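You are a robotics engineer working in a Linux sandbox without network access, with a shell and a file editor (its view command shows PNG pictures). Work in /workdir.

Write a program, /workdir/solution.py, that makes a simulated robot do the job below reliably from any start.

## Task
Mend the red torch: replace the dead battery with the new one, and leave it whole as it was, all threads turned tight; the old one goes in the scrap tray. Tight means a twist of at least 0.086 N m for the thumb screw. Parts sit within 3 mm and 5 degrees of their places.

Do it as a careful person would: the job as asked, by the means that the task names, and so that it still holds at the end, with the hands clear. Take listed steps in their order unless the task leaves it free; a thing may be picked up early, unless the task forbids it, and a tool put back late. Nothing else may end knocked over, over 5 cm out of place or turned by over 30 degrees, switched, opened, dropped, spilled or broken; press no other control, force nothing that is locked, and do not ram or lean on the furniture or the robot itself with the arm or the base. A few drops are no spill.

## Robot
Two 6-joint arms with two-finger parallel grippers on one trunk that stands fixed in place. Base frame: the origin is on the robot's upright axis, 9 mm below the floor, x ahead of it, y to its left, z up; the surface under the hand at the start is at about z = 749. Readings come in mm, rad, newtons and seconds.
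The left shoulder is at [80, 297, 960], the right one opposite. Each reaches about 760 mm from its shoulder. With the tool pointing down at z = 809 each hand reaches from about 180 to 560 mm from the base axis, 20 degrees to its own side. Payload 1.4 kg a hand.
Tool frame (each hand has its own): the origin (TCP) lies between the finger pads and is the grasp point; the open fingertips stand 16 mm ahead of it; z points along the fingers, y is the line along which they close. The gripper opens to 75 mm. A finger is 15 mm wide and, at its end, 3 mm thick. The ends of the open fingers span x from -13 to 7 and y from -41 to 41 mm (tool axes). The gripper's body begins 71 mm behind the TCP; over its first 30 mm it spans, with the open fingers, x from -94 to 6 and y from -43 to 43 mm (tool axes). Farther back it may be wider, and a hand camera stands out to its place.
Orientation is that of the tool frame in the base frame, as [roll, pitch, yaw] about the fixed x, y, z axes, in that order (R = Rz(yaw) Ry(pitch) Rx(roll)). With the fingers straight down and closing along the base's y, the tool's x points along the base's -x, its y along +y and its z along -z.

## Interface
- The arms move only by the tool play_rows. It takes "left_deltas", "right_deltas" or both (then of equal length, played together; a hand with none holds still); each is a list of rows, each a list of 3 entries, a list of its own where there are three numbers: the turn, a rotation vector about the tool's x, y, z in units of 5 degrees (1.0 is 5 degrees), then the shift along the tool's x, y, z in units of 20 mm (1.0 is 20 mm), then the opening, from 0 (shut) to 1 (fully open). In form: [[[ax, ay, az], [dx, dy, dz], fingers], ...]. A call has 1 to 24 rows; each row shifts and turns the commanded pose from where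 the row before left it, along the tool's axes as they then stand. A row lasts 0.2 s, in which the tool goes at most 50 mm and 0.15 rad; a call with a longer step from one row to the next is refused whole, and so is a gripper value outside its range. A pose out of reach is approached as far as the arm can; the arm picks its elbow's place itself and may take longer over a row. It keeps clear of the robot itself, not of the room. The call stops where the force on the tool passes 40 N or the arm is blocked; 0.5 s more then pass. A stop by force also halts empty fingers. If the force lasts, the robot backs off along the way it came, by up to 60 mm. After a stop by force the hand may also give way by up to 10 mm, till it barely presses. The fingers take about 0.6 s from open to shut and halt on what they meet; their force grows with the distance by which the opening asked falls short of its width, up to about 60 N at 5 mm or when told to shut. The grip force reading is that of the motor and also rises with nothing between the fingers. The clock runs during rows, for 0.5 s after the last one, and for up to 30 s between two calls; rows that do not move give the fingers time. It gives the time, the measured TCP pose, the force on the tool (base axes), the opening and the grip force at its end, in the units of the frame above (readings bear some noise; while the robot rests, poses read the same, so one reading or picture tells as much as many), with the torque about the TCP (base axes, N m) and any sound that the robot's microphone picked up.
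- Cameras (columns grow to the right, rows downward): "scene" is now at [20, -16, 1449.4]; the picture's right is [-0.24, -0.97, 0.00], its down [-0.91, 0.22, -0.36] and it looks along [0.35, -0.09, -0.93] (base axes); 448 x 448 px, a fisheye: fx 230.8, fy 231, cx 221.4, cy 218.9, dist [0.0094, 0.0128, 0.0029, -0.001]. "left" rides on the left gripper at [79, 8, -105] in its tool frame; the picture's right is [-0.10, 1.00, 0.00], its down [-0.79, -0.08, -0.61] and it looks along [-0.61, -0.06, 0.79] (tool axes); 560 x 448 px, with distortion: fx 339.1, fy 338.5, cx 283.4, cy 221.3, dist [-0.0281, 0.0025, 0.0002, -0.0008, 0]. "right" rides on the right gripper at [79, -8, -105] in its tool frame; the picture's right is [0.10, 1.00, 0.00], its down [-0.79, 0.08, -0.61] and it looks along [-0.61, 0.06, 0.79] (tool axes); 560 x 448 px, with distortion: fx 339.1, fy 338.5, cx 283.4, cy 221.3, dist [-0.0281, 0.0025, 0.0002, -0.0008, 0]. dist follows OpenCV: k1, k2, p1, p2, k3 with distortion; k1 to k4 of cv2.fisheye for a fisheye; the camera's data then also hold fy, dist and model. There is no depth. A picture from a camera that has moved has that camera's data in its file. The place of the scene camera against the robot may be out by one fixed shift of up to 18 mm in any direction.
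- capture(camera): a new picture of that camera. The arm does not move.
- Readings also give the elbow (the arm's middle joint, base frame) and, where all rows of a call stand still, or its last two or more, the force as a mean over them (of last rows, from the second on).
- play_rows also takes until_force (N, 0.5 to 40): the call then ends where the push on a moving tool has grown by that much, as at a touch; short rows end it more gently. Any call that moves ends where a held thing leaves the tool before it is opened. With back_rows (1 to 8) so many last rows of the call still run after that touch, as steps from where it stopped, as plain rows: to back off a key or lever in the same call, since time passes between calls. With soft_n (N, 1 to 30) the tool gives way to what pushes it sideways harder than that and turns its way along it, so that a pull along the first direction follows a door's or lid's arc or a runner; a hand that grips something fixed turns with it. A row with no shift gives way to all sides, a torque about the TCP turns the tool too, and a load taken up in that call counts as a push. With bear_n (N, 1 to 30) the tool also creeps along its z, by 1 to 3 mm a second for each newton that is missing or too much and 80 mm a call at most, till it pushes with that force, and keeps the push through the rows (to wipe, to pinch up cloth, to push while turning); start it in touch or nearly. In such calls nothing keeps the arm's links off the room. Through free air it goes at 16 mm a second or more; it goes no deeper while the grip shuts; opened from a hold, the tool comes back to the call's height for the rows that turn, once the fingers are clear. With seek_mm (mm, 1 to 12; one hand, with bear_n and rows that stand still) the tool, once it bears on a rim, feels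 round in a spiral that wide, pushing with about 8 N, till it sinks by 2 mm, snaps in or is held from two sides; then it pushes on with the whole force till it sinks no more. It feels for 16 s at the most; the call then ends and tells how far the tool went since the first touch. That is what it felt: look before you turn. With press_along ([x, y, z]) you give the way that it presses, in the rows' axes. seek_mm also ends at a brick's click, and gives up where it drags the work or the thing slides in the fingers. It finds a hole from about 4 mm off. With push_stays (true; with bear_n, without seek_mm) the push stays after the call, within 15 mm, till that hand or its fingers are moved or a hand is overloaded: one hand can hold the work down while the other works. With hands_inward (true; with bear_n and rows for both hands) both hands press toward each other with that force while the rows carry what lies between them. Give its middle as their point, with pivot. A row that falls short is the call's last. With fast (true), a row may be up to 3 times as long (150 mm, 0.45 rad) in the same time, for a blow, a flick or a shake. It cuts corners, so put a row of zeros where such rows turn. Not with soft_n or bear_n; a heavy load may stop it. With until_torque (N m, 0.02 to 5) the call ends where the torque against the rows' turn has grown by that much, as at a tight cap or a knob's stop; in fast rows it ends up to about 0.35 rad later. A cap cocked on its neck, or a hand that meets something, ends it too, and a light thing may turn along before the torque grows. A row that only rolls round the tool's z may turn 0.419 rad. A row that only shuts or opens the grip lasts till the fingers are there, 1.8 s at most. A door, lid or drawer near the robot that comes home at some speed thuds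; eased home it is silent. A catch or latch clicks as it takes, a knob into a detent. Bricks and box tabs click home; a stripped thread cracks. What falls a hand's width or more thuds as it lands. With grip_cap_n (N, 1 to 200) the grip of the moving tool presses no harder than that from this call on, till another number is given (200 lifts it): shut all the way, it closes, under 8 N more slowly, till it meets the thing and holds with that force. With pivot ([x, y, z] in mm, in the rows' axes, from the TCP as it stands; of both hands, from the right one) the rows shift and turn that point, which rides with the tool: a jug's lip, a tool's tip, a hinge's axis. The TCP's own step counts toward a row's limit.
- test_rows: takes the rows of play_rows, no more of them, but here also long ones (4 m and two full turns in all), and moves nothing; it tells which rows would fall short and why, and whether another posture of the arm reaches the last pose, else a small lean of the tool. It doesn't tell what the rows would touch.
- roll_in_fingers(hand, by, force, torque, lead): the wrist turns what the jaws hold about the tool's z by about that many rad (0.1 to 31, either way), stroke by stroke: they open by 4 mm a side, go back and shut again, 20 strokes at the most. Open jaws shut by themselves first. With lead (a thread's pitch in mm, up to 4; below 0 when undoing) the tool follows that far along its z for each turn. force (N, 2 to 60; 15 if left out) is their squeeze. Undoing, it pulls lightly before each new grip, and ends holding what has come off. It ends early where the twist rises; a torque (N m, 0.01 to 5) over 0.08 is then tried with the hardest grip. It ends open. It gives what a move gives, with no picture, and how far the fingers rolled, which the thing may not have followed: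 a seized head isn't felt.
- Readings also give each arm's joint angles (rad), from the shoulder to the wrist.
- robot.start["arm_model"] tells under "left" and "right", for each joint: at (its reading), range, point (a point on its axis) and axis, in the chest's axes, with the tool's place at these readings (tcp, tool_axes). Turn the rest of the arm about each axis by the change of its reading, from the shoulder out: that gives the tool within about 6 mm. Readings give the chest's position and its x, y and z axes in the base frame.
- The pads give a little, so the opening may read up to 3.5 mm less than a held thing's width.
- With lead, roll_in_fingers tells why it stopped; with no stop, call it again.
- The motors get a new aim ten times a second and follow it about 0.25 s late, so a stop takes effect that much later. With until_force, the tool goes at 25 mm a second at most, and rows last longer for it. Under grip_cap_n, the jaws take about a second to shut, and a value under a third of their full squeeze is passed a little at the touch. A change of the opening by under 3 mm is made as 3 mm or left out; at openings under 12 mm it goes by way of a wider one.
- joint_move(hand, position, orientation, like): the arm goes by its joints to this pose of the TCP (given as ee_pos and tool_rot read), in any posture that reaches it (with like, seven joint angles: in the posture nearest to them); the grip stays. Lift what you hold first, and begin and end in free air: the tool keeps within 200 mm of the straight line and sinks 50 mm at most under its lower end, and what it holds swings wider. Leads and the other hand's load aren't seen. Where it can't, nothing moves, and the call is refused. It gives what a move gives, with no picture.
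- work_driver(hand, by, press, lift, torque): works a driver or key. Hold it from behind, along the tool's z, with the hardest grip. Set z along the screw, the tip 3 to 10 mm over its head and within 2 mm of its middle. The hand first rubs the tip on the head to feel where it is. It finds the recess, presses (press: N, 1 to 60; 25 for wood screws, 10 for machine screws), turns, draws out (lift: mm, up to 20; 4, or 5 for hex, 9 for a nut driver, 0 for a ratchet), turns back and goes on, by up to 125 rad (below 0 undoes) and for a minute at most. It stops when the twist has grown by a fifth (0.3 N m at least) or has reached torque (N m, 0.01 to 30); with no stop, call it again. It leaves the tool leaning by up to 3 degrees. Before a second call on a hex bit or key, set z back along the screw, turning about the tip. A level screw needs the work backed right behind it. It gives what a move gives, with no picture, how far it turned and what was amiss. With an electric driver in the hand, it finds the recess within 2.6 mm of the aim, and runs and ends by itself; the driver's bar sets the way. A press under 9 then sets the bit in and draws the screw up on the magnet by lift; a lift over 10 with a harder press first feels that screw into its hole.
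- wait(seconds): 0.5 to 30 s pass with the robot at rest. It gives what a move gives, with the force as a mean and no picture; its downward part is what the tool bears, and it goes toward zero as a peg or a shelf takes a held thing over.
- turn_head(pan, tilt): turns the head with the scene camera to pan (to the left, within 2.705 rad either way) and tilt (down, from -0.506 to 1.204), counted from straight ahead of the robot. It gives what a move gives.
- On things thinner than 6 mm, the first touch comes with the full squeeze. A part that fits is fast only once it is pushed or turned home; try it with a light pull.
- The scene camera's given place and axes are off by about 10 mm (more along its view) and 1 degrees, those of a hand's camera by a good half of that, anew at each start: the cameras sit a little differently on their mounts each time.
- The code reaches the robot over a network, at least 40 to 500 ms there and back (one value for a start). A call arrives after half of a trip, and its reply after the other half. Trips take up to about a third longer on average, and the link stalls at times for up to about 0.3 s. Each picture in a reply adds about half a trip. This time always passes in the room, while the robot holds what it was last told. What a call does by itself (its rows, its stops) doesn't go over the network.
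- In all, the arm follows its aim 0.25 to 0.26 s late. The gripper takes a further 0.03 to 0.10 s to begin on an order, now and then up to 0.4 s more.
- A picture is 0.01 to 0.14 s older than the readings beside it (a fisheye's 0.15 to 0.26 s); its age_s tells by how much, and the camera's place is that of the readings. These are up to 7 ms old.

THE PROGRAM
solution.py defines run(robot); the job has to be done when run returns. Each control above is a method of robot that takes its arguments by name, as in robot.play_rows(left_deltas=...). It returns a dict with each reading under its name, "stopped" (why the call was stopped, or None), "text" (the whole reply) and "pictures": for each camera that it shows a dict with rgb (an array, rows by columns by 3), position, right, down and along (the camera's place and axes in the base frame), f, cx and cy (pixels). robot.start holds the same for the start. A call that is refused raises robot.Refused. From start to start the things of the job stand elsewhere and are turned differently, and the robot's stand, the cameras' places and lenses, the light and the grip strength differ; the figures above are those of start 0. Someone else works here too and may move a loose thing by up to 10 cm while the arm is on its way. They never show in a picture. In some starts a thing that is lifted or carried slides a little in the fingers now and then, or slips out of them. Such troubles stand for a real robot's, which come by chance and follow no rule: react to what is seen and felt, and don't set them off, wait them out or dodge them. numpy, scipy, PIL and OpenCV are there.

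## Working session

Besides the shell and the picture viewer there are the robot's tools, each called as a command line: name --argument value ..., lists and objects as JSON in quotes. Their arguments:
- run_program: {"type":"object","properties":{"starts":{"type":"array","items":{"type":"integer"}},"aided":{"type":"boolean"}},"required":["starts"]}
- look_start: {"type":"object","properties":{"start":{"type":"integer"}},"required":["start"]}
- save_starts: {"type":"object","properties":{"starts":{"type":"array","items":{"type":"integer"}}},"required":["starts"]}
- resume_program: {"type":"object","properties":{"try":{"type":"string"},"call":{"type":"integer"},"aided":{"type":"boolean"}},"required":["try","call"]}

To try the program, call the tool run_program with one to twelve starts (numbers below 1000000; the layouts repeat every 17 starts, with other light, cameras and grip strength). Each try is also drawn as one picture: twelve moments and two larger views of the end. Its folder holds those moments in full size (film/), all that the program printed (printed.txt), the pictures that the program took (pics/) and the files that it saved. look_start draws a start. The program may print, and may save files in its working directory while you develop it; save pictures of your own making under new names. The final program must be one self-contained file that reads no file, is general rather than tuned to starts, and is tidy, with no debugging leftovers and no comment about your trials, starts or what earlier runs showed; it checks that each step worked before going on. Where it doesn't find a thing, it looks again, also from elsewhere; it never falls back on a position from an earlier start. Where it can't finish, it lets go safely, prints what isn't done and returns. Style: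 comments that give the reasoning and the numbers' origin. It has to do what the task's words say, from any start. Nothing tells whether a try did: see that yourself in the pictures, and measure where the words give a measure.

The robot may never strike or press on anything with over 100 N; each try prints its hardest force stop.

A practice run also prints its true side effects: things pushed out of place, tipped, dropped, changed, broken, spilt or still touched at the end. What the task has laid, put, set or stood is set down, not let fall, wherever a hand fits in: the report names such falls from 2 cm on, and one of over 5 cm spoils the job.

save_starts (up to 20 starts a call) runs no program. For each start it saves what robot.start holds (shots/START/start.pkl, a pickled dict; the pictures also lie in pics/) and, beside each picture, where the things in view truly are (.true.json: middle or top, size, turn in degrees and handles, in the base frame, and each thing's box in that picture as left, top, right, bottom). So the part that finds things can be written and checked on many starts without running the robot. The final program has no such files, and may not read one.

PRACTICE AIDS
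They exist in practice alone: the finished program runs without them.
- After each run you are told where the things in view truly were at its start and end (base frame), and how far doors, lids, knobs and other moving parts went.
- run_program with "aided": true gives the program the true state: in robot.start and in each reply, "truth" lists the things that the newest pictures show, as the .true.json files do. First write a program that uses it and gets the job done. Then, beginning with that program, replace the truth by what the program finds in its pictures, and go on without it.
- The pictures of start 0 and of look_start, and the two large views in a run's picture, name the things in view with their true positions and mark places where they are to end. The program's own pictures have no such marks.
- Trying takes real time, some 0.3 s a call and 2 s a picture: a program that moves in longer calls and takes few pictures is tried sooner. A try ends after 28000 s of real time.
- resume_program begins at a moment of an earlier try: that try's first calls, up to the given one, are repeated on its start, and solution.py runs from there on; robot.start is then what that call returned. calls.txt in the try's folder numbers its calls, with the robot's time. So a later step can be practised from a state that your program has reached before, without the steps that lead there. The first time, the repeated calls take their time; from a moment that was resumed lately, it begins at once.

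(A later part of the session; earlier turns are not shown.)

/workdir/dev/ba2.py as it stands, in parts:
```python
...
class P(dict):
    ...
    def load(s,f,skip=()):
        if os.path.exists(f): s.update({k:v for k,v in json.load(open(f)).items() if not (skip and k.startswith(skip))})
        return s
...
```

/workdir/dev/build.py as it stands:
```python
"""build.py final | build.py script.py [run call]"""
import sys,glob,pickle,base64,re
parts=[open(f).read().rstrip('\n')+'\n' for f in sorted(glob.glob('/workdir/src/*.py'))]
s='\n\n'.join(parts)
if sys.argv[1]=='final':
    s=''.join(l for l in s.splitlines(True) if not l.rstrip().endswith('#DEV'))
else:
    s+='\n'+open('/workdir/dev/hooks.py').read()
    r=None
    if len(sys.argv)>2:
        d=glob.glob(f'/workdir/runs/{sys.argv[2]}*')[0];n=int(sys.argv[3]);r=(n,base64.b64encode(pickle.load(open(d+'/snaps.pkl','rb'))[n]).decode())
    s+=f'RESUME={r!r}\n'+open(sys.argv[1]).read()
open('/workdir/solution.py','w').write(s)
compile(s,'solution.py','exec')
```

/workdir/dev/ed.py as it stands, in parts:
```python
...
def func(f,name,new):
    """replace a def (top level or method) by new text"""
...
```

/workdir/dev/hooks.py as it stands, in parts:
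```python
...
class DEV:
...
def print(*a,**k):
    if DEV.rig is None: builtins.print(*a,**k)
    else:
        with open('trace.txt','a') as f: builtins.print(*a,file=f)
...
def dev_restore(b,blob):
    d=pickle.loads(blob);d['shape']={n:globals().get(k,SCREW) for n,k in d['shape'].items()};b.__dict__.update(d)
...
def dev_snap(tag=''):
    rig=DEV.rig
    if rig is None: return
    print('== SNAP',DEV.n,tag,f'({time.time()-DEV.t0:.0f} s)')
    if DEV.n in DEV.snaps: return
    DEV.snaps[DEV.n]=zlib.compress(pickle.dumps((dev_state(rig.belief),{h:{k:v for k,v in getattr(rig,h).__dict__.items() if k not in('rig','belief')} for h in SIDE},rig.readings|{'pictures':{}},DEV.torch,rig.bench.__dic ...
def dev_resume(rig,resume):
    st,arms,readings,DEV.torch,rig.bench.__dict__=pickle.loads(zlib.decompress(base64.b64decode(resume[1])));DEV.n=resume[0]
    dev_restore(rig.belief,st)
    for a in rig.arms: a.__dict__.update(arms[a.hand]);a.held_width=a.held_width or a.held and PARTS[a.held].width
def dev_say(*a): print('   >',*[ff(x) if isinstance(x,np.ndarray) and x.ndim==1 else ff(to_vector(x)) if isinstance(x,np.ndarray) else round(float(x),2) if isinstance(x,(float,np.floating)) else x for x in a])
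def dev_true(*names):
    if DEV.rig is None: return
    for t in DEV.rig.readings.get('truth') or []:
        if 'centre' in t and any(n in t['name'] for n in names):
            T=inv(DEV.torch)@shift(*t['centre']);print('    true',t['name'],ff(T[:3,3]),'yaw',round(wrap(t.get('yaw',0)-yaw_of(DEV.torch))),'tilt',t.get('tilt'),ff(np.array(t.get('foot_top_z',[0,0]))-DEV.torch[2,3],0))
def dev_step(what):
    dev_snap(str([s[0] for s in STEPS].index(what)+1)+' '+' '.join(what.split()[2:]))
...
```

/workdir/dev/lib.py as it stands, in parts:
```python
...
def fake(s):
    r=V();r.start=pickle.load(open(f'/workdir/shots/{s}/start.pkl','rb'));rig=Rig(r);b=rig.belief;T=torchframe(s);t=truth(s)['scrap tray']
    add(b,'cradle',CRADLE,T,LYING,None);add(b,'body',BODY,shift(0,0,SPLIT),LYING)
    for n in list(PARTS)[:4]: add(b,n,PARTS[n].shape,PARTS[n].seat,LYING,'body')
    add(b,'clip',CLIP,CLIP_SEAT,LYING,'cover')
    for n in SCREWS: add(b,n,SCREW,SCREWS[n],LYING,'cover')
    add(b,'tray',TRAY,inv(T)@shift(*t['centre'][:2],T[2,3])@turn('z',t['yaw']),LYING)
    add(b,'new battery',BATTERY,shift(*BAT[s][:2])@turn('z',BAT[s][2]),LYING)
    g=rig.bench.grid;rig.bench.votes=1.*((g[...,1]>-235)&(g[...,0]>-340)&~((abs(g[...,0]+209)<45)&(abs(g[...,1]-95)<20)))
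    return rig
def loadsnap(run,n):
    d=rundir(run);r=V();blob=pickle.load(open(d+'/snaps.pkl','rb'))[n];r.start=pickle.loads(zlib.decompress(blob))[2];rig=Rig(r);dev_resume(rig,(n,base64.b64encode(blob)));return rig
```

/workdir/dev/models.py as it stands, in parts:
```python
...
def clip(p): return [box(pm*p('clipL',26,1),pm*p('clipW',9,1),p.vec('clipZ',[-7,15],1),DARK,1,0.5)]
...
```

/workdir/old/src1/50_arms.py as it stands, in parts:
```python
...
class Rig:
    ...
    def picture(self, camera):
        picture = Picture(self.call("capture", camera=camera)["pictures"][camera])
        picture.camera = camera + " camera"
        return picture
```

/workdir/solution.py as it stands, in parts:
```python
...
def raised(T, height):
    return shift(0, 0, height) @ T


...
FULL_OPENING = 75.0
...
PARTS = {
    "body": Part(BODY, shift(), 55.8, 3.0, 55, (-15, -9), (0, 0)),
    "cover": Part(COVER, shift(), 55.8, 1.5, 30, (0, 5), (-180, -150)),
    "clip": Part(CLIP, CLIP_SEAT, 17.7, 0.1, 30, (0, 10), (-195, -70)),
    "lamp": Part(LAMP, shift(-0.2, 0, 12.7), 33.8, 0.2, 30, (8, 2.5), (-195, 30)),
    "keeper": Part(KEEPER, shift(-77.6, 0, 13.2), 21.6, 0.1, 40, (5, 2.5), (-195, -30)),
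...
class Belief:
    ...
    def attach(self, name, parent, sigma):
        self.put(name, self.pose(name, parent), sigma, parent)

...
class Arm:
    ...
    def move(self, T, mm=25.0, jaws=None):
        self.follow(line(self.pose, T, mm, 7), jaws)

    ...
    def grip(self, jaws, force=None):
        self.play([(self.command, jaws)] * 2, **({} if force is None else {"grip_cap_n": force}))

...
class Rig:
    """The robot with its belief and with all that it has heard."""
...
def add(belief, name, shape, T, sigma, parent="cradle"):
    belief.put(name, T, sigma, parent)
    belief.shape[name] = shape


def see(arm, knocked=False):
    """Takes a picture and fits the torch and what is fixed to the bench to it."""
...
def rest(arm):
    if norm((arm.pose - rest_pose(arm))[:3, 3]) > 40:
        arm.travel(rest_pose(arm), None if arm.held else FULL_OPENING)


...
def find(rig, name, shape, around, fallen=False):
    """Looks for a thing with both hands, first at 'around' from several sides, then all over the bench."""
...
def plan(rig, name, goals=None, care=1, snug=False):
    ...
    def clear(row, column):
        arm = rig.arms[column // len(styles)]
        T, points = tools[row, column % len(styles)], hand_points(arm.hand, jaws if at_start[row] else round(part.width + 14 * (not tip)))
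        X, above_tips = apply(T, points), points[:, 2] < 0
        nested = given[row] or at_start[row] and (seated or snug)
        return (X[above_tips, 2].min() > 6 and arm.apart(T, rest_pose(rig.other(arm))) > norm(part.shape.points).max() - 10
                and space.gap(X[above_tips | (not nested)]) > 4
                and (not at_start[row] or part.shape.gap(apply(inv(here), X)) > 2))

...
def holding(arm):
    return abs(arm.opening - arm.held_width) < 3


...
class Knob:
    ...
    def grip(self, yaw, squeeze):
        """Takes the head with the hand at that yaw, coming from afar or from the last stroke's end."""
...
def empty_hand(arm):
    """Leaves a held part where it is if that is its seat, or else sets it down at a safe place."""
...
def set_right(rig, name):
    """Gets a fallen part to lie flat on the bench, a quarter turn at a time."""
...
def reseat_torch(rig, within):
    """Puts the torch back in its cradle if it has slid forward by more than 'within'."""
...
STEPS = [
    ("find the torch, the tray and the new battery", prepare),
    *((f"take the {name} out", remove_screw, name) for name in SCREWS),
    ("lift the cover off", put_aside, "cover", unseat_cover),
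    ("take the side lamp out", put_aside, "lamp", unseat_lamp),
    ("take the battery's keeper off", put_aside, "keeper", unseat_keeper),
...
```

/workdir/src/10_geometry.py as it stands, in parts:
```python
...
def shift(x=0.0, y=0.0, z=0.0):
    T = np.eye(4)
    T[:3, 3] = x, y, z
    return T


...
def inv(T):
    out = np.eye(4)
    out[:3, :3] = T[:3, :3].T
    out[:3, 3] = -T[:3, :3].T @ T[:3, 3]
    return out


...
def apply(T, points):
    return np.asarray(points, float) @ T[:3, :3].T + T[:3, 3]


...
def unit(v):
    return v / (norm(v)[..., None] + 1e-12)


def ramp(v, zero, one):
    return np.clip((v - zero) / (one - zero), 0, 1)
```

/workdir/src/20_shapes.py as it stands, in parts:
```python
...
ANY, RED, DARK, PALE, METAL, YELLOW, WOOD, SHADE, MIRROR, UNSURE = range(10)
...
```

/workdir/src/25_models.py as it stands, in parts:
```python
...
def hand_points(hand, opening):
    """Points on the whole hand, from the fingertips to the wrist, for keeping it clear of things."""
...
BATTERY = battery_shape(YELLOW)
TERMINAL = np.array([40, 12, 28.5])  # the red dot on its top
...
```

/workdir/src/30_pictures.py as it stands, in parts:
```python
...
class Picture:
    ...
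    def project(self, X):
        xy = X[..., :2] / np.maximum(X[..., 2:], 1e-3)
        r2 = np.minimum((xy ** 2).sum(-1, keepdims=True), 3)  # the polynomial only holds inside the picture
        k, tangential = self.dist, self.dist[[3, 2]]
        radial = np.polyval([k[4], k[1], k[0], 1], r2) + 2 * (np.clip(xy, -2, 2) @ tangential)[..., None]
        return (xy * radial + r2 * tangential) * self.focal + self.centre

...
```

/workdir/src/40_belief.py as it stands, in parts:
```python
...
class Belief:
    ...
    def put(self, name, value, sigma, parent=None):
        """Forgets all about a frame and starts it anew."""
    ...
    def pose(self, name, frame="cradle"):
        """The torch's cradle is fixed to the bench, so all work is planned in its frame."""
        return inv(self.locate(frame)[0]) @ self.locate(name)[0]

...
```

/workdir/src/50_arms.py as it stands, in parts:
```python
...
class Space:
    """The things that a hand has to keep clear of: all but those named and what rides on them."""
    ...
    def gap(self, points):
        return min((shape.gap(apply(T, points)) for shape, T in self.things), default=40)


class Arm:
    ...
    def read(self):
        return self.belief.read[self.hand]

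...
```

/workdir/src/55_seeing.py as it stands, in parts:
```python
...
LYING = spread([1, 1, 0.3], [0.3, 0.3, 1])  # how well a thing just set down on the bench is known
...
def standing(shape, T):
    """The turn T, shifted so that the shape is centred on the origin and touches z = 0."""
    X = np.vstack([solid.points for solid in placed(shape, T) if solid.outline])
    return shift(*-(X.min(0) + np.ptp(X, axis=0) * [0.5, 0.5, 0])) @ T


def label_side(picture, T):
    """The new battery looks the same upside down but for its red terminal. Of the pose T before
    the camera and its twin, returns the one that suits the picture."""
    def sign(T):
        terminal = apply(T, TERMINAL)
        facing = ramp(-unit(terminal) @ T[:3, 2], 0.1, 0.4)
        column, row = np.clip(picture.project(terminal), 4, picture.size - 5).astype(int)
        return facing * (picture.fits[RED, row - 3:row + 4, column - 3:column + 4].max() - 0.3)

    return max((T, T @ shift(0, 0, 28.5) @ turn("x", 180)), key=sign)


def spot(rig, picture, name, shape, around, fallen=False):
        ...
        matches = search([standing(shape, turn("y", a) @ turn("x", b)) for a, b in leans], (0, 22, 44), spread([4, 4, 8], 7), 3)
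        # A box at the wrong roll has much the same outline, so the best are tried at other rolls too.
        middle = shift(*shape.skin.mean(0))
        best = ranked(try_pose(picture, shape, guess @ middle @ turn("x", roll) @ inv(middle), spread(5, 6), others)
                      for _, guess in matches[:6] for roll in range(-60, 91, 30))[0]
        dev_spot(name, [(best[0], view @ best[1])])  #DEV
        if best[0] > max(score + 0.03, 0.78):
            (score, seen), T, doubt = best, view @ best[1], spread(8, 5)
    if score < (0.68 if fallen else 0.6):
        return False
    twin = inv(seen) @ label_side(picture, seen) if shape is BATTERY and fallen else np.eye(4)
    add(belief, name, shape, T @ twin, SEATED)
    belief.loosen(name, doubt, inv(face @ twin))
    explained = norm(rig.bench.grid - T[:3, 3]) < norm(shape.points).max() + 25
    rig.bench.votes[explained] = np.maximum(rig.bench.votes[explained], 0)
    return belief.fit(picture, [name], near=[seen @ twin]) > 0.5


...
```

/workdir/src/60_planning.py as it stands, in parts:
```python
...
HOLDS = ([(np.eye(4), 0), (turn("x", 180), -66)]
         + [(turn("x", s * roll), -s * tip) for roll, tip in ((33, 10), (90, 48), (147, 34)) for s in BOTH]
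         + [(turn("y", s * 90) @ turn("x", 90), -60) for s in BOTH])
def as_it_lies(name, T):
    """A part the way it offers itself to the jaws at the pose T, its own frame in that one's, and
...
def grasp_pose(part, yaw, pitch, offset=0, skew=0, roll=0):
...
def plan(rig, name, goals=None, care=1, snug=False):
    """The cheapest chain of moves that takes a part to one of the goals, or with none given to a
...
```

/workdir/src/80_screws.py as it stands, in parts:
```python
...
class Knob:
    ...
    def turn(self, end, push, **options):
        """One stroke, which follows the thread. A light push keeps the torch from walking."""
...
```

```bash
cd /workdir; cat > /tmp/e.py <<'E'
from dev.ed import *
sub('55','''    if score < (0.68 if fallen else 0.6):
        return False
    twin = inv(seen) @ label_side(picture, seen) if shape is BATTERY and fallen else np.eye(4)
''','''    twin = label_side(picture, seen) if shape is BATTERY else np.eye(4)
    if score < (0.68 if fallen else 0.6) or twin is None:
        return False
''')
func('55','label_side','''
def label_side(picture, seen):
    """The new battery has the same outline upside down. Returns the turn, none or a half, that
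    puts its red terminal where the picture has it, or None if its faces are seen edge on."""
    def evidence(twin):
        T = seen @ twin
        terminal = apply(T, TERMINAL)
        facing = ramp(-unit(terminal) @ T[:3, 2], 0.1, 0.4)
        column, row = np.clip(picture.project(terminal), 4, picture.size - 5).round().astype(int)
        return facing * (min(picture.fits[RED, row - 2:row + 3, column - 2:column + 3].max(), 0.6) - 0.3)

    worse, better = sorted((np.eye(4), shift(0, 0, 28.5) @ turn("x", 180)), key=evidence)
    return better if evidence(better) - evidence(worse) > 0.15 else None
''')
sub('55','twin = label_side(picture, seen) if shape is BATTERY else','twin = label_side(picture, seen) if shape is BATTERY and fallen else')
E
PYTHONPATH=. python3 /tmp/e.py; cat > /tmp/t.py <<'E'
exec(open('/workdir/dev/lib.py').read())
rig=loadsnap('056_8',271);b=rig.belief;n='new battery'
part,P,tip=as_it_lies(n,b.pose(n));here=b.pose(n)@inv(P);sp=Space(b,[n])
for yaw in (0,180):
  for roll in (0,10,-10):
    pts=hand_points('left',64);X=apply(here@grasp_pose(part,yaw,0,0,0,roll),pts);print(yaw,roll,round(sp.gap(X[pts[:,2]<0]),1),round(part.shape.gap(apply(inv(here),X)),1),end=' | ')
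pts=hand_points('left',52);print(apply(standing(part.shape,turn('x',tip))@grasp_pose(part,0,0),pts)[pts[:,2]<0,2].min())
DEV.verbose=False
for h,tip in HOLDS[1:]:
    b.put(n,shift(120,100)@turn('z',40)@standing(BATTERY,h),LYING,'cradle')
    try: plan(rig,n)
    except Trouble as e: print(tip,'no')
E
python3 /tmp/t.py | sed 's/ *> plan new battery//' | cut -c1-200
```

```text
0 0 -5.6 4.5 | 0 10 -12.9 5.5 | 0 -10 1.4 4.2 | 180 0 -5.1 4.5 | 180 10 1.2 4.2 | 180 -10 -12.4 5.5 | 19.012830375847585
 ('left', (0, 24, 0), (0, 0), 57, '220 -163 0')
 ('left', (0, 16, 0), (0, 0), 42, '224 -148 -60')
 ('left', (0, 8, 0), (0, 0), 13, '204 -150 90')
 ('left', (0, 8, 0), (0, 0), 11, '234 -142 -56')
 ('left', (0, 8, 0), (0, 0), 11, '228 -144 28')
 ('left', (0, 8, 0), (0, 0), 13, '233 -150 -87')
 ('left', (0, 8, 0), (0, 0), 13, '227 -142 29')
 ('left', (0, 12, 0), (0, 0), 18, '239 -150 81')
 ('left', (0, 12, 0), (0, 0), 18, '239 -150 81')
```

```bash
cd /workdir; cat > /tmp/e.py <<'E'
from dev.ed import *
sub('60','(not nested)]) > 4','(not nested)]) > (-2 if snug and at_start[row] else 4)')
func('88','recover','''
def free_hands(rig):
    belief = rig.belief
    for arm in rig.arms:
        if arm.held and holding(arm):
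            empty_hand(arm)
        elif arm.held:
            rig.lost.add(arm.held)
            belief.attach(arm.held, "cradle", LYING)
            arm.held, belief.load[arm.hand] = None, 0.0
        if "body" in belief.shape and arm.pose[2, 3] < 130:
            arm.grip(max(arm.jaws, min(arm.opening + 8, FULL_OPENING)))
            arm.move(raised(arm.pose, 50))


def recover(rig):
    """Gets to a state from which a step can begin anew: the hands empty, the torch in its cradle,
    and each loose part found and lying flat."""
    belief = rig.belief
    free_hands(rig)
    for name in sorted(rig.lost):
        if name == "body":
            see(rig.left, True)
        else:
            find(rig, name, PARTS[name].shape, belief.pose(name), True)
        dev_true(name.split()[0], "body")  #DEV
        rig.lost.remove(name)
    if "body" in belief.shape:
        for name in PARTS:
            if name != "body" and belief.parent.get(name) == "cradle":
                set_right(rig, name)
        reseat_torch(rig, 8)
''')
func('90','work','''
def withdraw(rig):
    free_hands(rig)
    if "body" in rig.belief.shape:
        for arm in rig.arms:
            rest(arm)


def attempt(rig, what, step, *arguments, remedy=recover):
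    for tries in range(8):
        try:
            if tries:
                remedy(rig)
            step(rig, *arguments)
            return True
        except (Trouble, np.linalg.LinAlgError) as trouble:
            print(f"Trying to {what}: {trouble}.")
            dev_trouble(trouble, tries)  #DEV
    return False


def work(rig, steps):
    for k, step in enumerate(steps):
        if not attempt(rig, *step):
            return [what for what, *_ in steps[k:]]
        dev_step(step[0])  #DEV
    return []


def run(robot):
    rig = Rig(robot)
    undone = work(rig, STEPS)
    if not attempt(rig, "take the hands away", withdraw, remedy=free_hands):
        undone.append("take the hands away")
    print(f"Not done: {'; '.join(undone)}." if undone else "The torch is mended.")
''')
sub('dev/hooks.py','def dev_step(what):','''def dev_trouble(e,tries):
    builtins.print(DEV.n,str(e).split(';')[0][-60:]);print('   > at',' < '.join(f.name for f in traceback.extract_tb(e.__traceback__)[:0:-1]));dev_snap('trouble')
    if tries>=3 and 'left the tool' not in str(e): raise RuntimeError('too many')
def dev_step(what):''')
sub('dev/hooks.py',"DEV.torch,rig.bench.__dict__)))","DEV.torch,rig.bench.__dict__|{'lost':rig.lost})))")
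sub('dev/hooks.py',"    dev_restore(rig.belief,st)\n","    dev_restore(rig.belief,st);rig.lost=rig.bench.__dict__.pop('lost',set())\n")
E
PYTHONPATH=. python3 /tmp/e.py; echo "def main(rig,b,L,R): work(rig,STEPS);L.look();dev_true('screw','clip','cover','body');withdraw(rig)" > dev/x_all.py; python3 dev/build.py dev/x_all.py; python3 -m pyflakes solution.py 2>/dev/null | head
```

```text
(no output)
```

run_program --starts '[2,3,5,6,10,11,12,13]' --aided true

```text
start 2: the program ran to its end; ended at 121 s after 57 calls; force stops 0; side effects: none; picture: runs/058_start2/film.png
truly, at the start (base frame, mm): new battery middle [685.0, -13.0, 759.0], turned -2.0 degrees; case cover middle [500.0, 73.0, 804.0], turned -41.0 degrees; grip clip middle [504.0, 133.0, 787.0], turned -41.0 degrees; thumb screw middle [414.0, 130.0, 803.0], turned -41.0 degrees; thumb screw middle [520.0, 36.0, 803.0], turned -41.0 degrees; scrap tray top [555.0, -161.0, 748.0], turned -41.0 degrees; brown mailer right lid wing middle [191.0, 439.0, 746.0], turned to 0.0 degrees (shut 90.0, open 0.0); brown mailer tuck flap middle [171.0, 561.0, 746.0], turned to -0.0 degrees (shut 90.0, open 0.0); brown mailer lid middle [119.0, 502.0, 746.0], turned to -0.0 degrees (shut 90.0, open 0.0); leaflet middle [285.0, 714.0, 877.0], turned -41.0 degrees; brown mailer right inner wall middle [149.0, 257.0, 746.0], turned to -0.0 degrees (shut 90.0, open 0.0); brown mailer left lid wing middle [48.0, 565.0, 746.0], turned to 0.0 degrees (shut 90.0, open 0.0); torch body middle [500.0, 73.0, 781.0], turned -41.0 degrees; brown mailer left back ear middle [-12.0, 508.0, 746.0], turned to 0.0 degrees (shut 90.0, open 0.0); scrap tray middle [555.0, -161.0, 757.0], turned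 -41.0 degrees; brown mailer front wall middle [-44.0, 317.0, 746.0], turned to 0.0 degrees (shut 90.0, open 0.0)
truly, at the end (base frame, mm): new battery middle [685.0, -13.0, 759.0], turned -2.0 degrees; case cover middle [500.0, 73.0, 804.0], turned -41.0 degrees; grip clip middle [504.0, 133.0, 787.0], turned -41.0 degrees; thumb screw middle [520.0, 36.0, 803.0], turned -41.0 degrees; scrap tray top [555.0, -161.0, 748.0], turned -41.0 degrees; torch body middle [500.0, 73.0, 781.0], turned -41.0 degrees; scrap tray middle [555.0, -161.0, 757.0], turned -41.0 degrees; brown mailer right lid wing middle [191.0, 439.0, 746.0], turned to 0.0 degrees (shut 90.0, open 0.0); brown mailer tuck flap middle [171.0, 561.0, 746.0], turned to -0.0 degrees (shut 90.0, open 0.0); leaflet middle [285.0, 714.0, 877.0], turned -41.0 degrees; leaflet middle [707.0, 242.0, 877.0], turned -51.0 degrees; brown mailer left lid wing middle [48.0, 565.0, 746.0], turned to 0.0 degrees (shut 90.0, open 0.0); brown mailer left back ear middle [-12.0, 508.0, 746.0], turned to 0.0 degrees (shut 90.0, open 0.0); brown mailer front wall middle [-44.0, 317.0, 746.0], turned to 0.0 degrees (shut 90.0, open 0.0)
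truly, parts that move: brown mailer right lid wing turns from 90 (shut) to 0 (open) degrees: 0 at the start, 0 to 0 on the way, 0 at the end; brown mailer tuck flap turns from 90 (shut) to 0 (open) degrees: -0 at the start, -0 to -0 on the way, -0 at the end; brown mailer lid turns from 90 (shut) to 0 (open) degrees: -0 at the start, -0 to -0 on the way, -0 at the end; brown mailer right inner wall turns from 90 (shut) to 0 (open) degrees: -0 at the start, -0 to -0 on the way, -0 at the end; brown mailer left lid wing turns from 90 (shut) to 0 (open) degrees: 0 at the start, 0 to 0 on the way, 0 at the end; brown mailer left back ear turns from 90 (shut) to 0 (open) degrees: 0 at the start, 0 to 0 on the way, 0 at the end; brown mailer front wall turns from 90 (shut) to 0 (open) degrees: 0 at the start, 0 to 0 on the way, 0 at the end; brown mailer right wall top turns from 90 (shut) to 0 (open) degrees: -0 at the start, -0 to -0 on the way, -0 at the end
21  take the new battery from where it is to where it has to go
33 the torch is nowhere in sight
45 the torch is nowhere in sight
57 the torch is nowhere in sight
FAILED RuntimeError('too many')

start 3: the program ran to its end; ended at 111 s after 52 calls; force stops 0; side effects: none; picture: runs/058_start3/film.png
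truly, at the start (base frame, mm): new battery middle [609.0, 179.0, 761.0], turned -48.0 degrees; case cover middle [464.0, 163.0, 806.0], turned -42.0 degrees; grip clip middle [469.0, 223.0, 789.0], turned -42.0 degrees; thumb screw middle [378.0, 220.0, 805.0], turned -42.0 degrees; scrap tray top [517.0, -71.0, 750.0], turned -42.0 degrees; torch body middle [464.0, 163.0, 783.0], turned -42.0 degrees; scrap tray middle [517.0, -71.0, 759.0], turned -42.0 degrees; brown mailer right lid wing middle [158.0, 532.0, 748.0], turned to 0.0 degrees (shut 90.0, open 0.0); brown mailer back wall middle [33.0, 535.0, 748.0], turned to -0.0 degrees (shut 90.0, open 0.0); brown mailer middle [-23.0, 473.0, 748.0], turned -42.0 degrees; brown mailer lid middle [87.0, 596.0, 748.0], turned to -0.0 degrees (shut 90.0, open 0.0)
truly, at the end (base frame, mm): case cover middle [464.0, 163.0, 806.0], turned -42.0 degrees; scrap tray top [517.0, -71.0, 750.0], turned -42.0 degrees; scrap tray middle [517.0, -71.0, 759.0], turned -42.0 degrees; torch body middle [464.0, 163.0, 783.0], turned -42.0 degrees
truly, parts that move: brown mailer right lid wing turns from 90 (shut) to 0 (open) degrees: 0 at the start, 0 to 0 on the way, 0 at the end; brown mailer back wall turns from 90 (shut) to 0 (open) degrees: -0 at the start, -0 to -0 on the way, -0 at the end; brown mailer lid turns from 90 (shut) to 0 (open) degrees: -0 at the start, -0 to -0 on the way, -0 at the end; brown mailer tuck flap turns from 90 (shut) to 0 (open) degrees: -0 at the start, -0 to -0 on the way, -0 at the end; brown mailer left lid wing turns from 90 (shut) to 0 (open) degrees: 0 at the start, 0 to 0 on the way, 0 at the end
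22  take the new battery from where it is to where it has to go
29 ight arm stopped in row 10 (right hand): the arm was blocked
40 right arm stopped in row 5 (right hand): the arm was blocked
52 the torch is nowhere in sight
FAILED RuntimeError('too many')

start 5: the program ran to its end; ended at 85 s after 41 calls; force stops 0; side effects: none; picture: runs/058_start5/film.png
truly, at the start (base frame, mm): new battery middle [649.0, 103.0, 751.0], turned 139.0 degrees; case cover middle [395.0, 186.0, 796.0], turned -40.0 degrees; grip clip middle [398.0, 245.0, 779.0], turned -40.0 degrees; thumb screw middle [308.0, 239.0, 795.0], turned -40.0 degrees; thumb screw middle [417.0, 149.0, 795.0], turned -40.0 degrees; scrap tray top [533.0, 21.0, 740.0], turned 24.0 degrees; torch body middle [395.0, 186.0, 773.0], turned -40.0 degrees; leaflet middle [510.0, 438.0, 869.0], turned -51.0 degrees; scrap tray middle [533.0, 21.0, 749.0], turned 24.0 degrees; brown mailer right lid wing middle [75.0, 542.0, 738.0], turned to 0.0 degrees (shut 90.0, open 0.0)
truly, at the end (base frame, mm): new battery middle [649.0, 103.0, 751.0], turned 139.0 degrees; case cover middle [395.0, 186.0, 796.0], turned -40.0 degrees; grip clip middle [398.0, 245.0, 779.0], turned -40.0 degrees; scrap tray top [533.0, 21.0, 740.0], turned 24.0 degrees
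truly, parts that move: brown mailer right lid wing turns from 90 (shut) to 0 (open) degrees: 0 at the start, 0 to 0 on the way, 0 at the end; brown mailer tuck flap turns from 90 (shut) to 0 (open) degrees: -0 at the start, -0 to -0 on the way, -0 at the end; brown mailer lid turns from 90 (shut) to 0 (open) degrees: -0 at the start, -0 to -0 on the way, -0 at the end; brown mailer back wall turns from 90 (shut) to 0 (open) degrees: -0 at the start, -0 to -0 on the way, -0 at the end
20  take the new battery from where it is to where it has to go
27 ht hand): the arm was blocked (forearm on something outside)
34 right arm stopped in row 7 (right hand): the arm was blocked
41 right arm stopped in row 8 (right hand): the arm was blocked
FAILED RuntimeError('too many')

start 6: the program ran to its end; ended at 132 s after 57 calls; force stops 0; side effects: none; picture: runs/058_start6/film.png
truly, at the start (base frame, mm): new battery middle [681.0, 5.0, 752.0], turned -63.0 degrees; case cover middle [473.0, 34.0, 797.0], turned -47.0 degrees; grip clip middle [483.0, 92.0, 781.0], turned -47.0 degrees; thumb screw middle [393.0, 99.0, 796.0], turned -47.0 degrees; thumb screw middle [489.0, -6.0, 796.0], turned -47.0 degrees; scrap tray top [502.0, -205.0, 741.0], turned -47.0 degrees; torch body middle [473.0, 34.0, 774.0], turned -47.0 degrees; scrap tray middle [502.0, -205.0, 750.0], turned -47.0 degrees; brown mailer right lid wing middle [205.0, 431.0, 739.0], turned to 0.0 degrees (shut 90.0, open 0.0)
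truly, at the end (base frame, mm): new battery middle [681.0, 5.0, 752.0], turned -63.0 degrees; case cover middle [473.0, 34.0, 797.0], turned -47.0 degrees; grip clip middle [483.0, 92.0, 781.0], turned -47.0 degrees; thumb screw middle [489.0, -6.0, 796.0], turned -47.0 degrees; scrap tray top [502.0, -205.0, 741.0], turned -47.0 degrees; torch body middle [473.0, 34.0, 774.0], turned -47.0 degrees; scrap tray middle [502.0, -205.0, 750.0], turned -47.0 degrees; brown mailer right lid wing middle [205.0, 431.0, 739.0], turned to 0.0 degrees (shut 90.0, open 0.0); brown mailer tuck flap middle [198.0, 553.0, 739.0], turned to -0.0 degrees (shut 90.0, open 0.0); brown mailer lid middle [141.0, 501.0, 739.0], turned to -0.0 degrees (shut 90.0, open 0.0); leaflet middle [328.0, 693.0, 870.0], turned -47.0 degrees; brown mailer left lid wing middle [76.0, 571.0, 739.0], turned to 0.0 degrees (shut 90.0, open 0.0); brown mailer left back ear middle [10.0, 521.0, 739.0], turned to 0.0 degrees (shut 90.0, open 0.0); leaflet middle [668.0, 291.0, 870.0], turned -51.0 degrees; brown mailer front wall middle [-42.0, 334.0, 739.0], turned to 0.0 degrees (shut 90.0, open 0.0); brown mailer left outer wall middle [-58.0, 475.0, 739.0], turned to -0.0 degrees (shut 90.0, open 0.0)
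truly, parts that move: brown mailer right lid wing turns from 90 (shut) to 0 (open) degrees: 0 at the start, 0 to 0 on the way, 0 at the end; brown mailer tuck flap turns from 90 (shut) to 0 (open) degrees: -0 at the start, -0 to -0 on the way, -0 at the end; brown mailer lid turns from 90 (shut) to 0 (open) degrees: -0 at the start, -0 to -0 on the way, -0 at the end; brown mailer left lid wing turns from 90 (shut) to 0 (open) degrees: 0 at the start, 0 to 0 on the way, 0 at the end; brown mailer left back ear turns from 90 (shut) to 0 (open) degrees: 0 at the start, 0 to 0 on the way, 0 at the end; brown mailer front wall turns from 90 (shut) to 0 (open) degrees: 0 at the start, 0 to 0 on the way, 0 at the end; brown mailer right inner wall turns from 90 (shut) to 0 (open) degrees: -0 at the start, -0 to -0 on the way, -0 at the end; brown mailer left outer wall turns from 90 (shut) to 0 (open) degrees: -0 at the start, -0 to -0 on the way, -0 at the end
21  take the new battery from where it is to where it has to go
33 the torch is nowhere in sight
45 the torch is nowhere in sight
57 the torch is nowhere in sight
FAILED RuntimeError('too many')

start 10: the program ran to its end; ended at 130 s after 56 calls; force stops 0; side effects: none; picture: runs/058_start10/film.png
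truly, at the start (base frame, mm): new battery middle [633.0, -301.0, 755.0], turned -145.0 degrees; case cover middle [451.0, -87.0, 800.0], turned -84.0 degrees; grip clip middle [495.0, -46.0, 784.0], turned -84.0 degrees; thumb screw middle [426.0, 13.0, 799.0], turned -84.0 degrees; scrap tray top [333.0, -297.0, 744.0], turned -84.0 degrees; scrap tray middle [333.0, -297.0, 753.0], turned -84.0 degrees; brown mailer right outer wall middle [311.0, 355.0, 742.0], turned to -0.0 degrees (shut 90.0, open 0.0); brown mailer middle [299.0, 469.0, 742.0], turned -84.0 degrees; brown mailer right wall top middle [314.0, 320.0, 742.0], turned to -0.0 degrees (shut 90.0, open 0.0); brown mailer right front ear middle [228.0, 359.0, 742.0], turned to -0.0 degrees (shut 90.0, open 0.0); brown mailer right back ear middle [391.0, 376.0, 742.0], turned to 0.0 degrees (shut 90.0, open 0.0); brown mailer front wall middle [217.0, 460.0, 742.0], turned to 0.0 degrees (shut 90.0, open 0.0); brown mailer right inner wall middle [318.0, 286.0, 742.0], turned to -0.0 degrees (shut 90.0, open 0.0); brown mailer back wall middle [382.0, 478.0, 742.0], turned to -0.0 degrees (shut 90.0, open 0.0); brown mailer right lid wing middle [472.0, 392.0, 742.0], turned to 0.0 degrees (shut 90.0, open 0.0); brown mailer lid middle [462.0, 486.0, 742.0], turned to -0.0 degrees (shut 90.0, open 0.0)
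truly, at the end (base frame, mm): new battery middle [633.0, -301.0, 755.0], turned -145.0 degrees; case cover middle [451.0, -87.0, 800.0], turned -84.0 degrees; grip clip middle [495.0, -46.0, 784.0], turned -84.0 degrees; thumb screw middle [426.0, 13.0, 799.0], turned -84.0 degrees; thumb screw middle [441.0, -128.0, 799.0], turned -84.0 degrees; scrap tray top [333.0, -297.0, 744.0], turned -84.0 degrees; torch body middle [451.0, -87.0, 777.0], turned -84.0 degrees; scrap tray middle [333.0, -297.0, 753.0], turned -84.0 degrees; brown mailer middle [299.0, 469.0, 742.0], turned -84.0 degrees; brown mailer right outer wall middle [311.0, 355.0, 742.0], turned to -0.0 degrees (shut 90.0, open 0.0); brown mailer right back ear middle [391.0, 376.0, 742.0], turned to 0.0 degrees (shut 90.0, open 0.0); brown mailer right wall top middle [314.0, 320.0, 742.0], turned to -0.0 degrees (shut 90.0, open 0.0); brown mailer right front ear middle [228.0, 359.0, 742.0], turned to -0.0 degrees (shut 90.0, open 0.0); brown mailer back wall middle [382.0, 478.0, 742.0], turned to -0.0 degrees (shut 90.0, open 0.0); brown mailer front wall middle [217.0, 460.0, 742.0], turned to 0.0 degrees (shut 90.0, open 0.0); brown mailer right inner wall middle [318.0, 286.0, 742.0], turned to -0.0 degrees (shut 90.0, open 0.0)
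truly, parts that move: brown mailer right outer wall turns from 90 (shut) to 0 (open) degrees: -0 at the start, -0 to -0 on the way, -0 at the end; brown mailer right wall top turns from 90 (shut) to 0 (open) degrees: -0 at the start, -0 to -0 on the way, -0 at the end; brown mailer right front ear turns from 90 (shut) to 0 (open) degrees: -0 at the start, -0 to -0 on the way, -0 at the end; brown mailer right back ear turns from 90 (shut) to 0 (open) degrees: 0 at the start, 0 to 0 on the way, 0 at the end; brown mailer front wall turns from 90 (shut) to 0 (open) degrees: 0 at the start, 0 to 0 on the way, 0 at the end; brown mailer right inner wall turns from 90 (shut) to 0 (open) degrees: -0 at the start, -0 to -0 on the way, -0 at the end; brown mailer back wall turns from 90 (shut) to 0 (open) degrees: -0 at the start, -0 to -0 on the way, -0 at the end; brown mailer right lid wing turns from 90 (shut) to 0 (open) degrees: 0 at the start, 0 to 0 on the way, 0 at the end
20  take the new battery from where it is to where it has to go
32 the torch is nowhere in sight
44 the torch is nowhere in sight
56 the torch is nowhere in sight
FAILED RuntimeError('too many')

start 11: the program ran to its end; ended at 94 s after 41 calls; force stops 0; side effects: none; picture: runs/058_start11/film.png
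truly, at the start (base frame, mm): new battery middle [648.0, 61.0, 750.0], turned 60.0 degrees; case cover middle [479.0, 145.0, 794.0], turned -50.0 degrees; grip clip middle [492.0, 203.0, 778.0], turned -50.0 degrees; thumb screw middle [403.0, 215.0, 793.0], turned -50.0 degrees; scrap tray top [496.0, -95.0, 739.0], turned -50.0 degrees; torch body middle [479.0, 145.0, 772.0], turned -50.0 degrees; brown mailer right inner wall middle [161.0, 383.0, 736.0], turned to -0.0 degrees (shut 90.0, open 0.0); scrap tray middle [496.0, -95.0, 747.0], turned -50.0 degrees; leaflet middle [669.0, 395.0, 868.0], turned -45.0 degrees; brown mailer right lid wing middle [232.0, 556.0, 736.0], turned to 0.0 degrees (shut 90.0, open 0.0)
truly, at the end (base frame, mm): new battery middle [648.0, 61.0, 750.0], turned 60.0 degrees; case cover middle [479.0, 145.0, 794.0], turned -50.0 degrees; grip clip middle [492.0, 203.0, 778.0], turned -50.0 degrees; thumb screw middle [493.0, 105.0, 793.0], turned -50.0 degrees; scrap tray top [496.0, -95.0, 739.0], turned -50.0 degrees; scrap tray middle [496.0, -95.0, 747.0], turned -50.0 degrees
truly, parts that move: brown mailer right inner wall turns from 90 (shut) to 0 (open) degrees: -0 at the start, -0 to -0 on the way, -0 at the end; brown mailer right lid wing turns from 90 (shut) to 0 (open) degrees: 0 at the start, 0 to 0 on the way, 0 at the end; brown mailer lid turns from 90 (shut) to 0 (open) degrees: -0 at the start, -0 to -0 on the way, -0 at the end; brown mailer back wall turns from 90 (shut) to 0 (open) degrees: -0 at the start, -0 to -0 on the way, -0 at the end; brown mailer front wall turns from 90 (shut) to 0 (open) degrees: 0 at the start, 0 to 0 on the way, 0 at the end; brown mailer left lid wing turns from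 90 (shut) to 0 (open) degrees: 0 at the start, 0 to 0 on the way, 0 at the end; brown mailer right back ear turns from 90 (shut) to 0 (open) degrees: 0 at the start, 0 to 0 on the way, 0 at the end; brown mailer tuck flap turns from 90 (shut) to 0 (open) degrees: -0 at the start, -0 to -0 on the way, -0 at the end
22  take the new battery from where it is to where it has to go
29 ht hand): the arm was blocked (forearm on something outside)
36 right arm stopped in row 7 (right hand): the arm was blocked
41 the left arm is out of reach
FAILED RuntimeError('too many')

start 12: the program ran to its end; ended at 114 s after 57 calls; force stops 0; side effects: none; picture: runs/058_start12/film.png
truly, at the start (base frame, mm): new battery middle [689.0, -47.0, 755.0], turned 102.0 degrees; case cover middle [491.0, 65.0, 799.0], turned -46.0 degrees; grip clip middle [500.0, 124.0, 783.0], turned -46.0 degrees; thumb screw middle [410.0, 128.0, 798.0], turned -46.0 degrees; scrap tray top [528.0, -173.0, 744.0], turned -46.0 degrees; torch body middle [491.0, 65.0, 776.0], turned -46.0 degrees; brown mailer right inner wall middle [156.0, 276.0, 741.0], turned to -0.0 degrees (shut 90.0, open 0.0); scrap tray middle [528.0, -173.0, 752.0], turned -46.0 degrees; brown mailer right lid wing middle [212.0, 454.0, 741.0], turned to 0.0 degrees (shut 90.0, open 0.0)
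truly, at the end (base frame, mm): new battery middle [689.0, -47.0, 755.0], turned 102.0 degrees; case cover middle [491.0, 65.0, 799.0], turned -46.0 degrees; grip clip middle [500.0, 124.0, 783.0], turned -46.0 degrees; thumb screw middle [509.0, 26.0, 798.0], turned -46.0 degrees; scrap tray top [528.0, -173.0, 744.0], turned -46.0 degrees; torch body middle [491.0, 65.0, 776.0], turned -46.0 degrees; scrap tray middle [528.0, -173.0, 752.0], turned -46.0 degrees; brown mailer right lid wing middle [212.0, 454.0, 741.0], turned to 0.0 degrees (shut 90.0, open 0.0); brown mailer lid middle [146.0, 523.0, 741.0], turned to -0.0 degrees (shut 90.0, open 0.0); brown mailer tuck flap middle [201.0, 577.0, 741.0], turned to -0.0 degrees (shut 90.0, open 0.0); brown mailer right inner wall middle [156.0, 276.0, 741.0], turned to -0.0 degrees (shut 90.0, open 0.0); leaflet middle [328.0, 720.0, 872.0], turned -46.0 degrees; brown mailer left back ear middle [15.0, 539.0, 741.0], turned to 0.0 degrees (shut 90.0, open 0.0); leaflet middle [797.0, 205.0, 872.0], turned -45.0 degrees; brown mailer left outer wall middle [-52.0, 491.0, 741.0], turned to -0.0 degrees (shut 90.0, open 0.0)
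truly, parts that move: brown mailer right inner wall turns from 90 (shut) to 0 (open) degrees: -0 at the start, -0 to -0 on the way, -0 at the end; brown mailer right lid wing turns from 90 (shut) to 0 (open) degrees: 0 at the start, 0 to 0 on the way, 0 at the end; brown mailer tuck flap turns from 90 (shut) to 0 (open) degrees: -0 at the start, -0 to -0 on the way, -0 at the end; brown mailer lid turns from 90 (shut) to 0 (open) degrees: -0 at the start, -0 to -0 on the way, -0 at the end; brown mailer back wall turns from 90 (shut) to 0 (open) degrees: -0 at the start, -0 to -0 on the way, -0 at the end; brown mailer left lid wing turns from 90 (shut) to 0 (open) degrees: 0 at the start, 0 to 0 on the way, 0 at the end; brown mailer left back ear turns from 90 (shut) to 0 (open) degrees: 0 at the start, 0 to 0 on the way, 0 at the end; brown mailer left outer wall turns from 90 (shut) to 0 (open) degrees: -0 at the start, -0 to -0 on the way, -0 at the end
21  take the new battery from where it is to where it has to go
33 the torch is nowhere in sight
45 the torch is nowhere in sight
57 the torch is nowhere in sight
FAILED RuntimeError('too many')

start 13: the program ran to its end; ended at 125 s after 57 calls; force stops 0; side effects: none; picture: runs/058_start13/film.png
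truly, at the start (base frame, mm): new battery middle [717.0, 6.0, 745.0], turned 4.0 degrees; case cover middle [478.0, 69.0, 790.0], turned -42.0 degrees; grip clip middle [483.0, 128.0, 774.0], turned -42.0 degrees; thumb screw middle [392.0, 126.0, 789.0], turned -42.0 degrees; scrap tray top [532.0, -166.0, 734.0], turned -42.0 degrees; torch body middle [478.0, 69.0, 767.0], turned -42.0 degrees; scrap tray middle [532.0, -166.0, 743.0], turned -42.0 degrees; brown mailer right lid wing middle [171.0, 437.0, 732.0], turned to 0.0 degrees (shut 90.0, open 0.0)
truly, at the end (base frame, mm): new battery middle [717.0, 6.0, 745.0], turned 4.0 degrees; case cover middle [478.0, 69.0, 790.0], turned -42.0 degrees; grip clip middle [483.0, 128.0, 774.0], turned -42.0 degrees; thumb screw middle [498.0, 31.0, 789.0], turned -42.0 degrees; scrap tray top [532.0, -166.0, 734.0], turned -42.0 degrees; torch body middle [478.0, 69.0, 767.0], turned -42.0 degrees; scrap tray middle [532.0, -166.0, 743.0], turned -42.0 degrees; brown mailer right lid wing middle [171.0, 437.0, 732.0], turned to 0.0 degrees (shut 90.0, open 0.0); brown mailer tuck flap middle [152.0, 558.0, 732.0], turned to -0.0 degrees (shut 90.0, open 0.0); brown mailer lid middle [100.0, 500.0, 732.0], turned to -0.0 degrees (shut 90.0, open 0.0); leaflet middle [267.0, 710.0, 863.0], turned -42.0 degrees; brown mailer left lid wing middle [29.0, 563.0, 732.0], turned to 0.0 degrees (shut 90.0, open 0.0); leaflet middle [730.0, 265.0, 863.0], turned -38.0 degrees; brown mailer left back ear middle [-32.0, 506.0, 732.0], turned to 0.0 degrees (shut 90.0, open 0.0)
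truly, parts that move: brown mailer right lid wing turns from 90 (shut) to 0 (open) degrees: 0 at the start, 0 to 0 on the way, 0 at the end; brown mailer tuck flap turns from 90 (shut) to 0 (open) degrees: -0 at the start, -0 to -0 on the way, -0 at the end; brown mailer lid turns from 90 (shut) to 0 (open) degrees: -0 at the start, -0 to -0 on the way, -0 at the end; brown mailer left lid wing turns from 90 (shut) to 0 (open) degrees: 0 at the start, 0 to 0 on the way, 0 at the end; brown mailer left back ear turns from 90 (shut) to 0 (open) degrees: 0 at the start, 0 to 0 on the way, 0 at the end; brown mailer right inner wall turns from 90 (shut) to 0 (open) degrees: -0 at the start, -0 to -0 on the way, -0 at the end; brown mailer left outer wall turns from 90 (shut) to 0 (open) degrees: -0 at the start, -0 to -0 on the way, -0 at the end; brown mailer front wall turns from 90 (shut) to 0 (open) degrees: 0 at the start, 0 to 0 on the way, 0 at the end
21  take the new battery from where it is to where it has to go
33 the torch is nowhere in sight
45 the torch is nowhere in sight
57 the torch is nowhere in sight
FAILED RuntimeError('too many')
```

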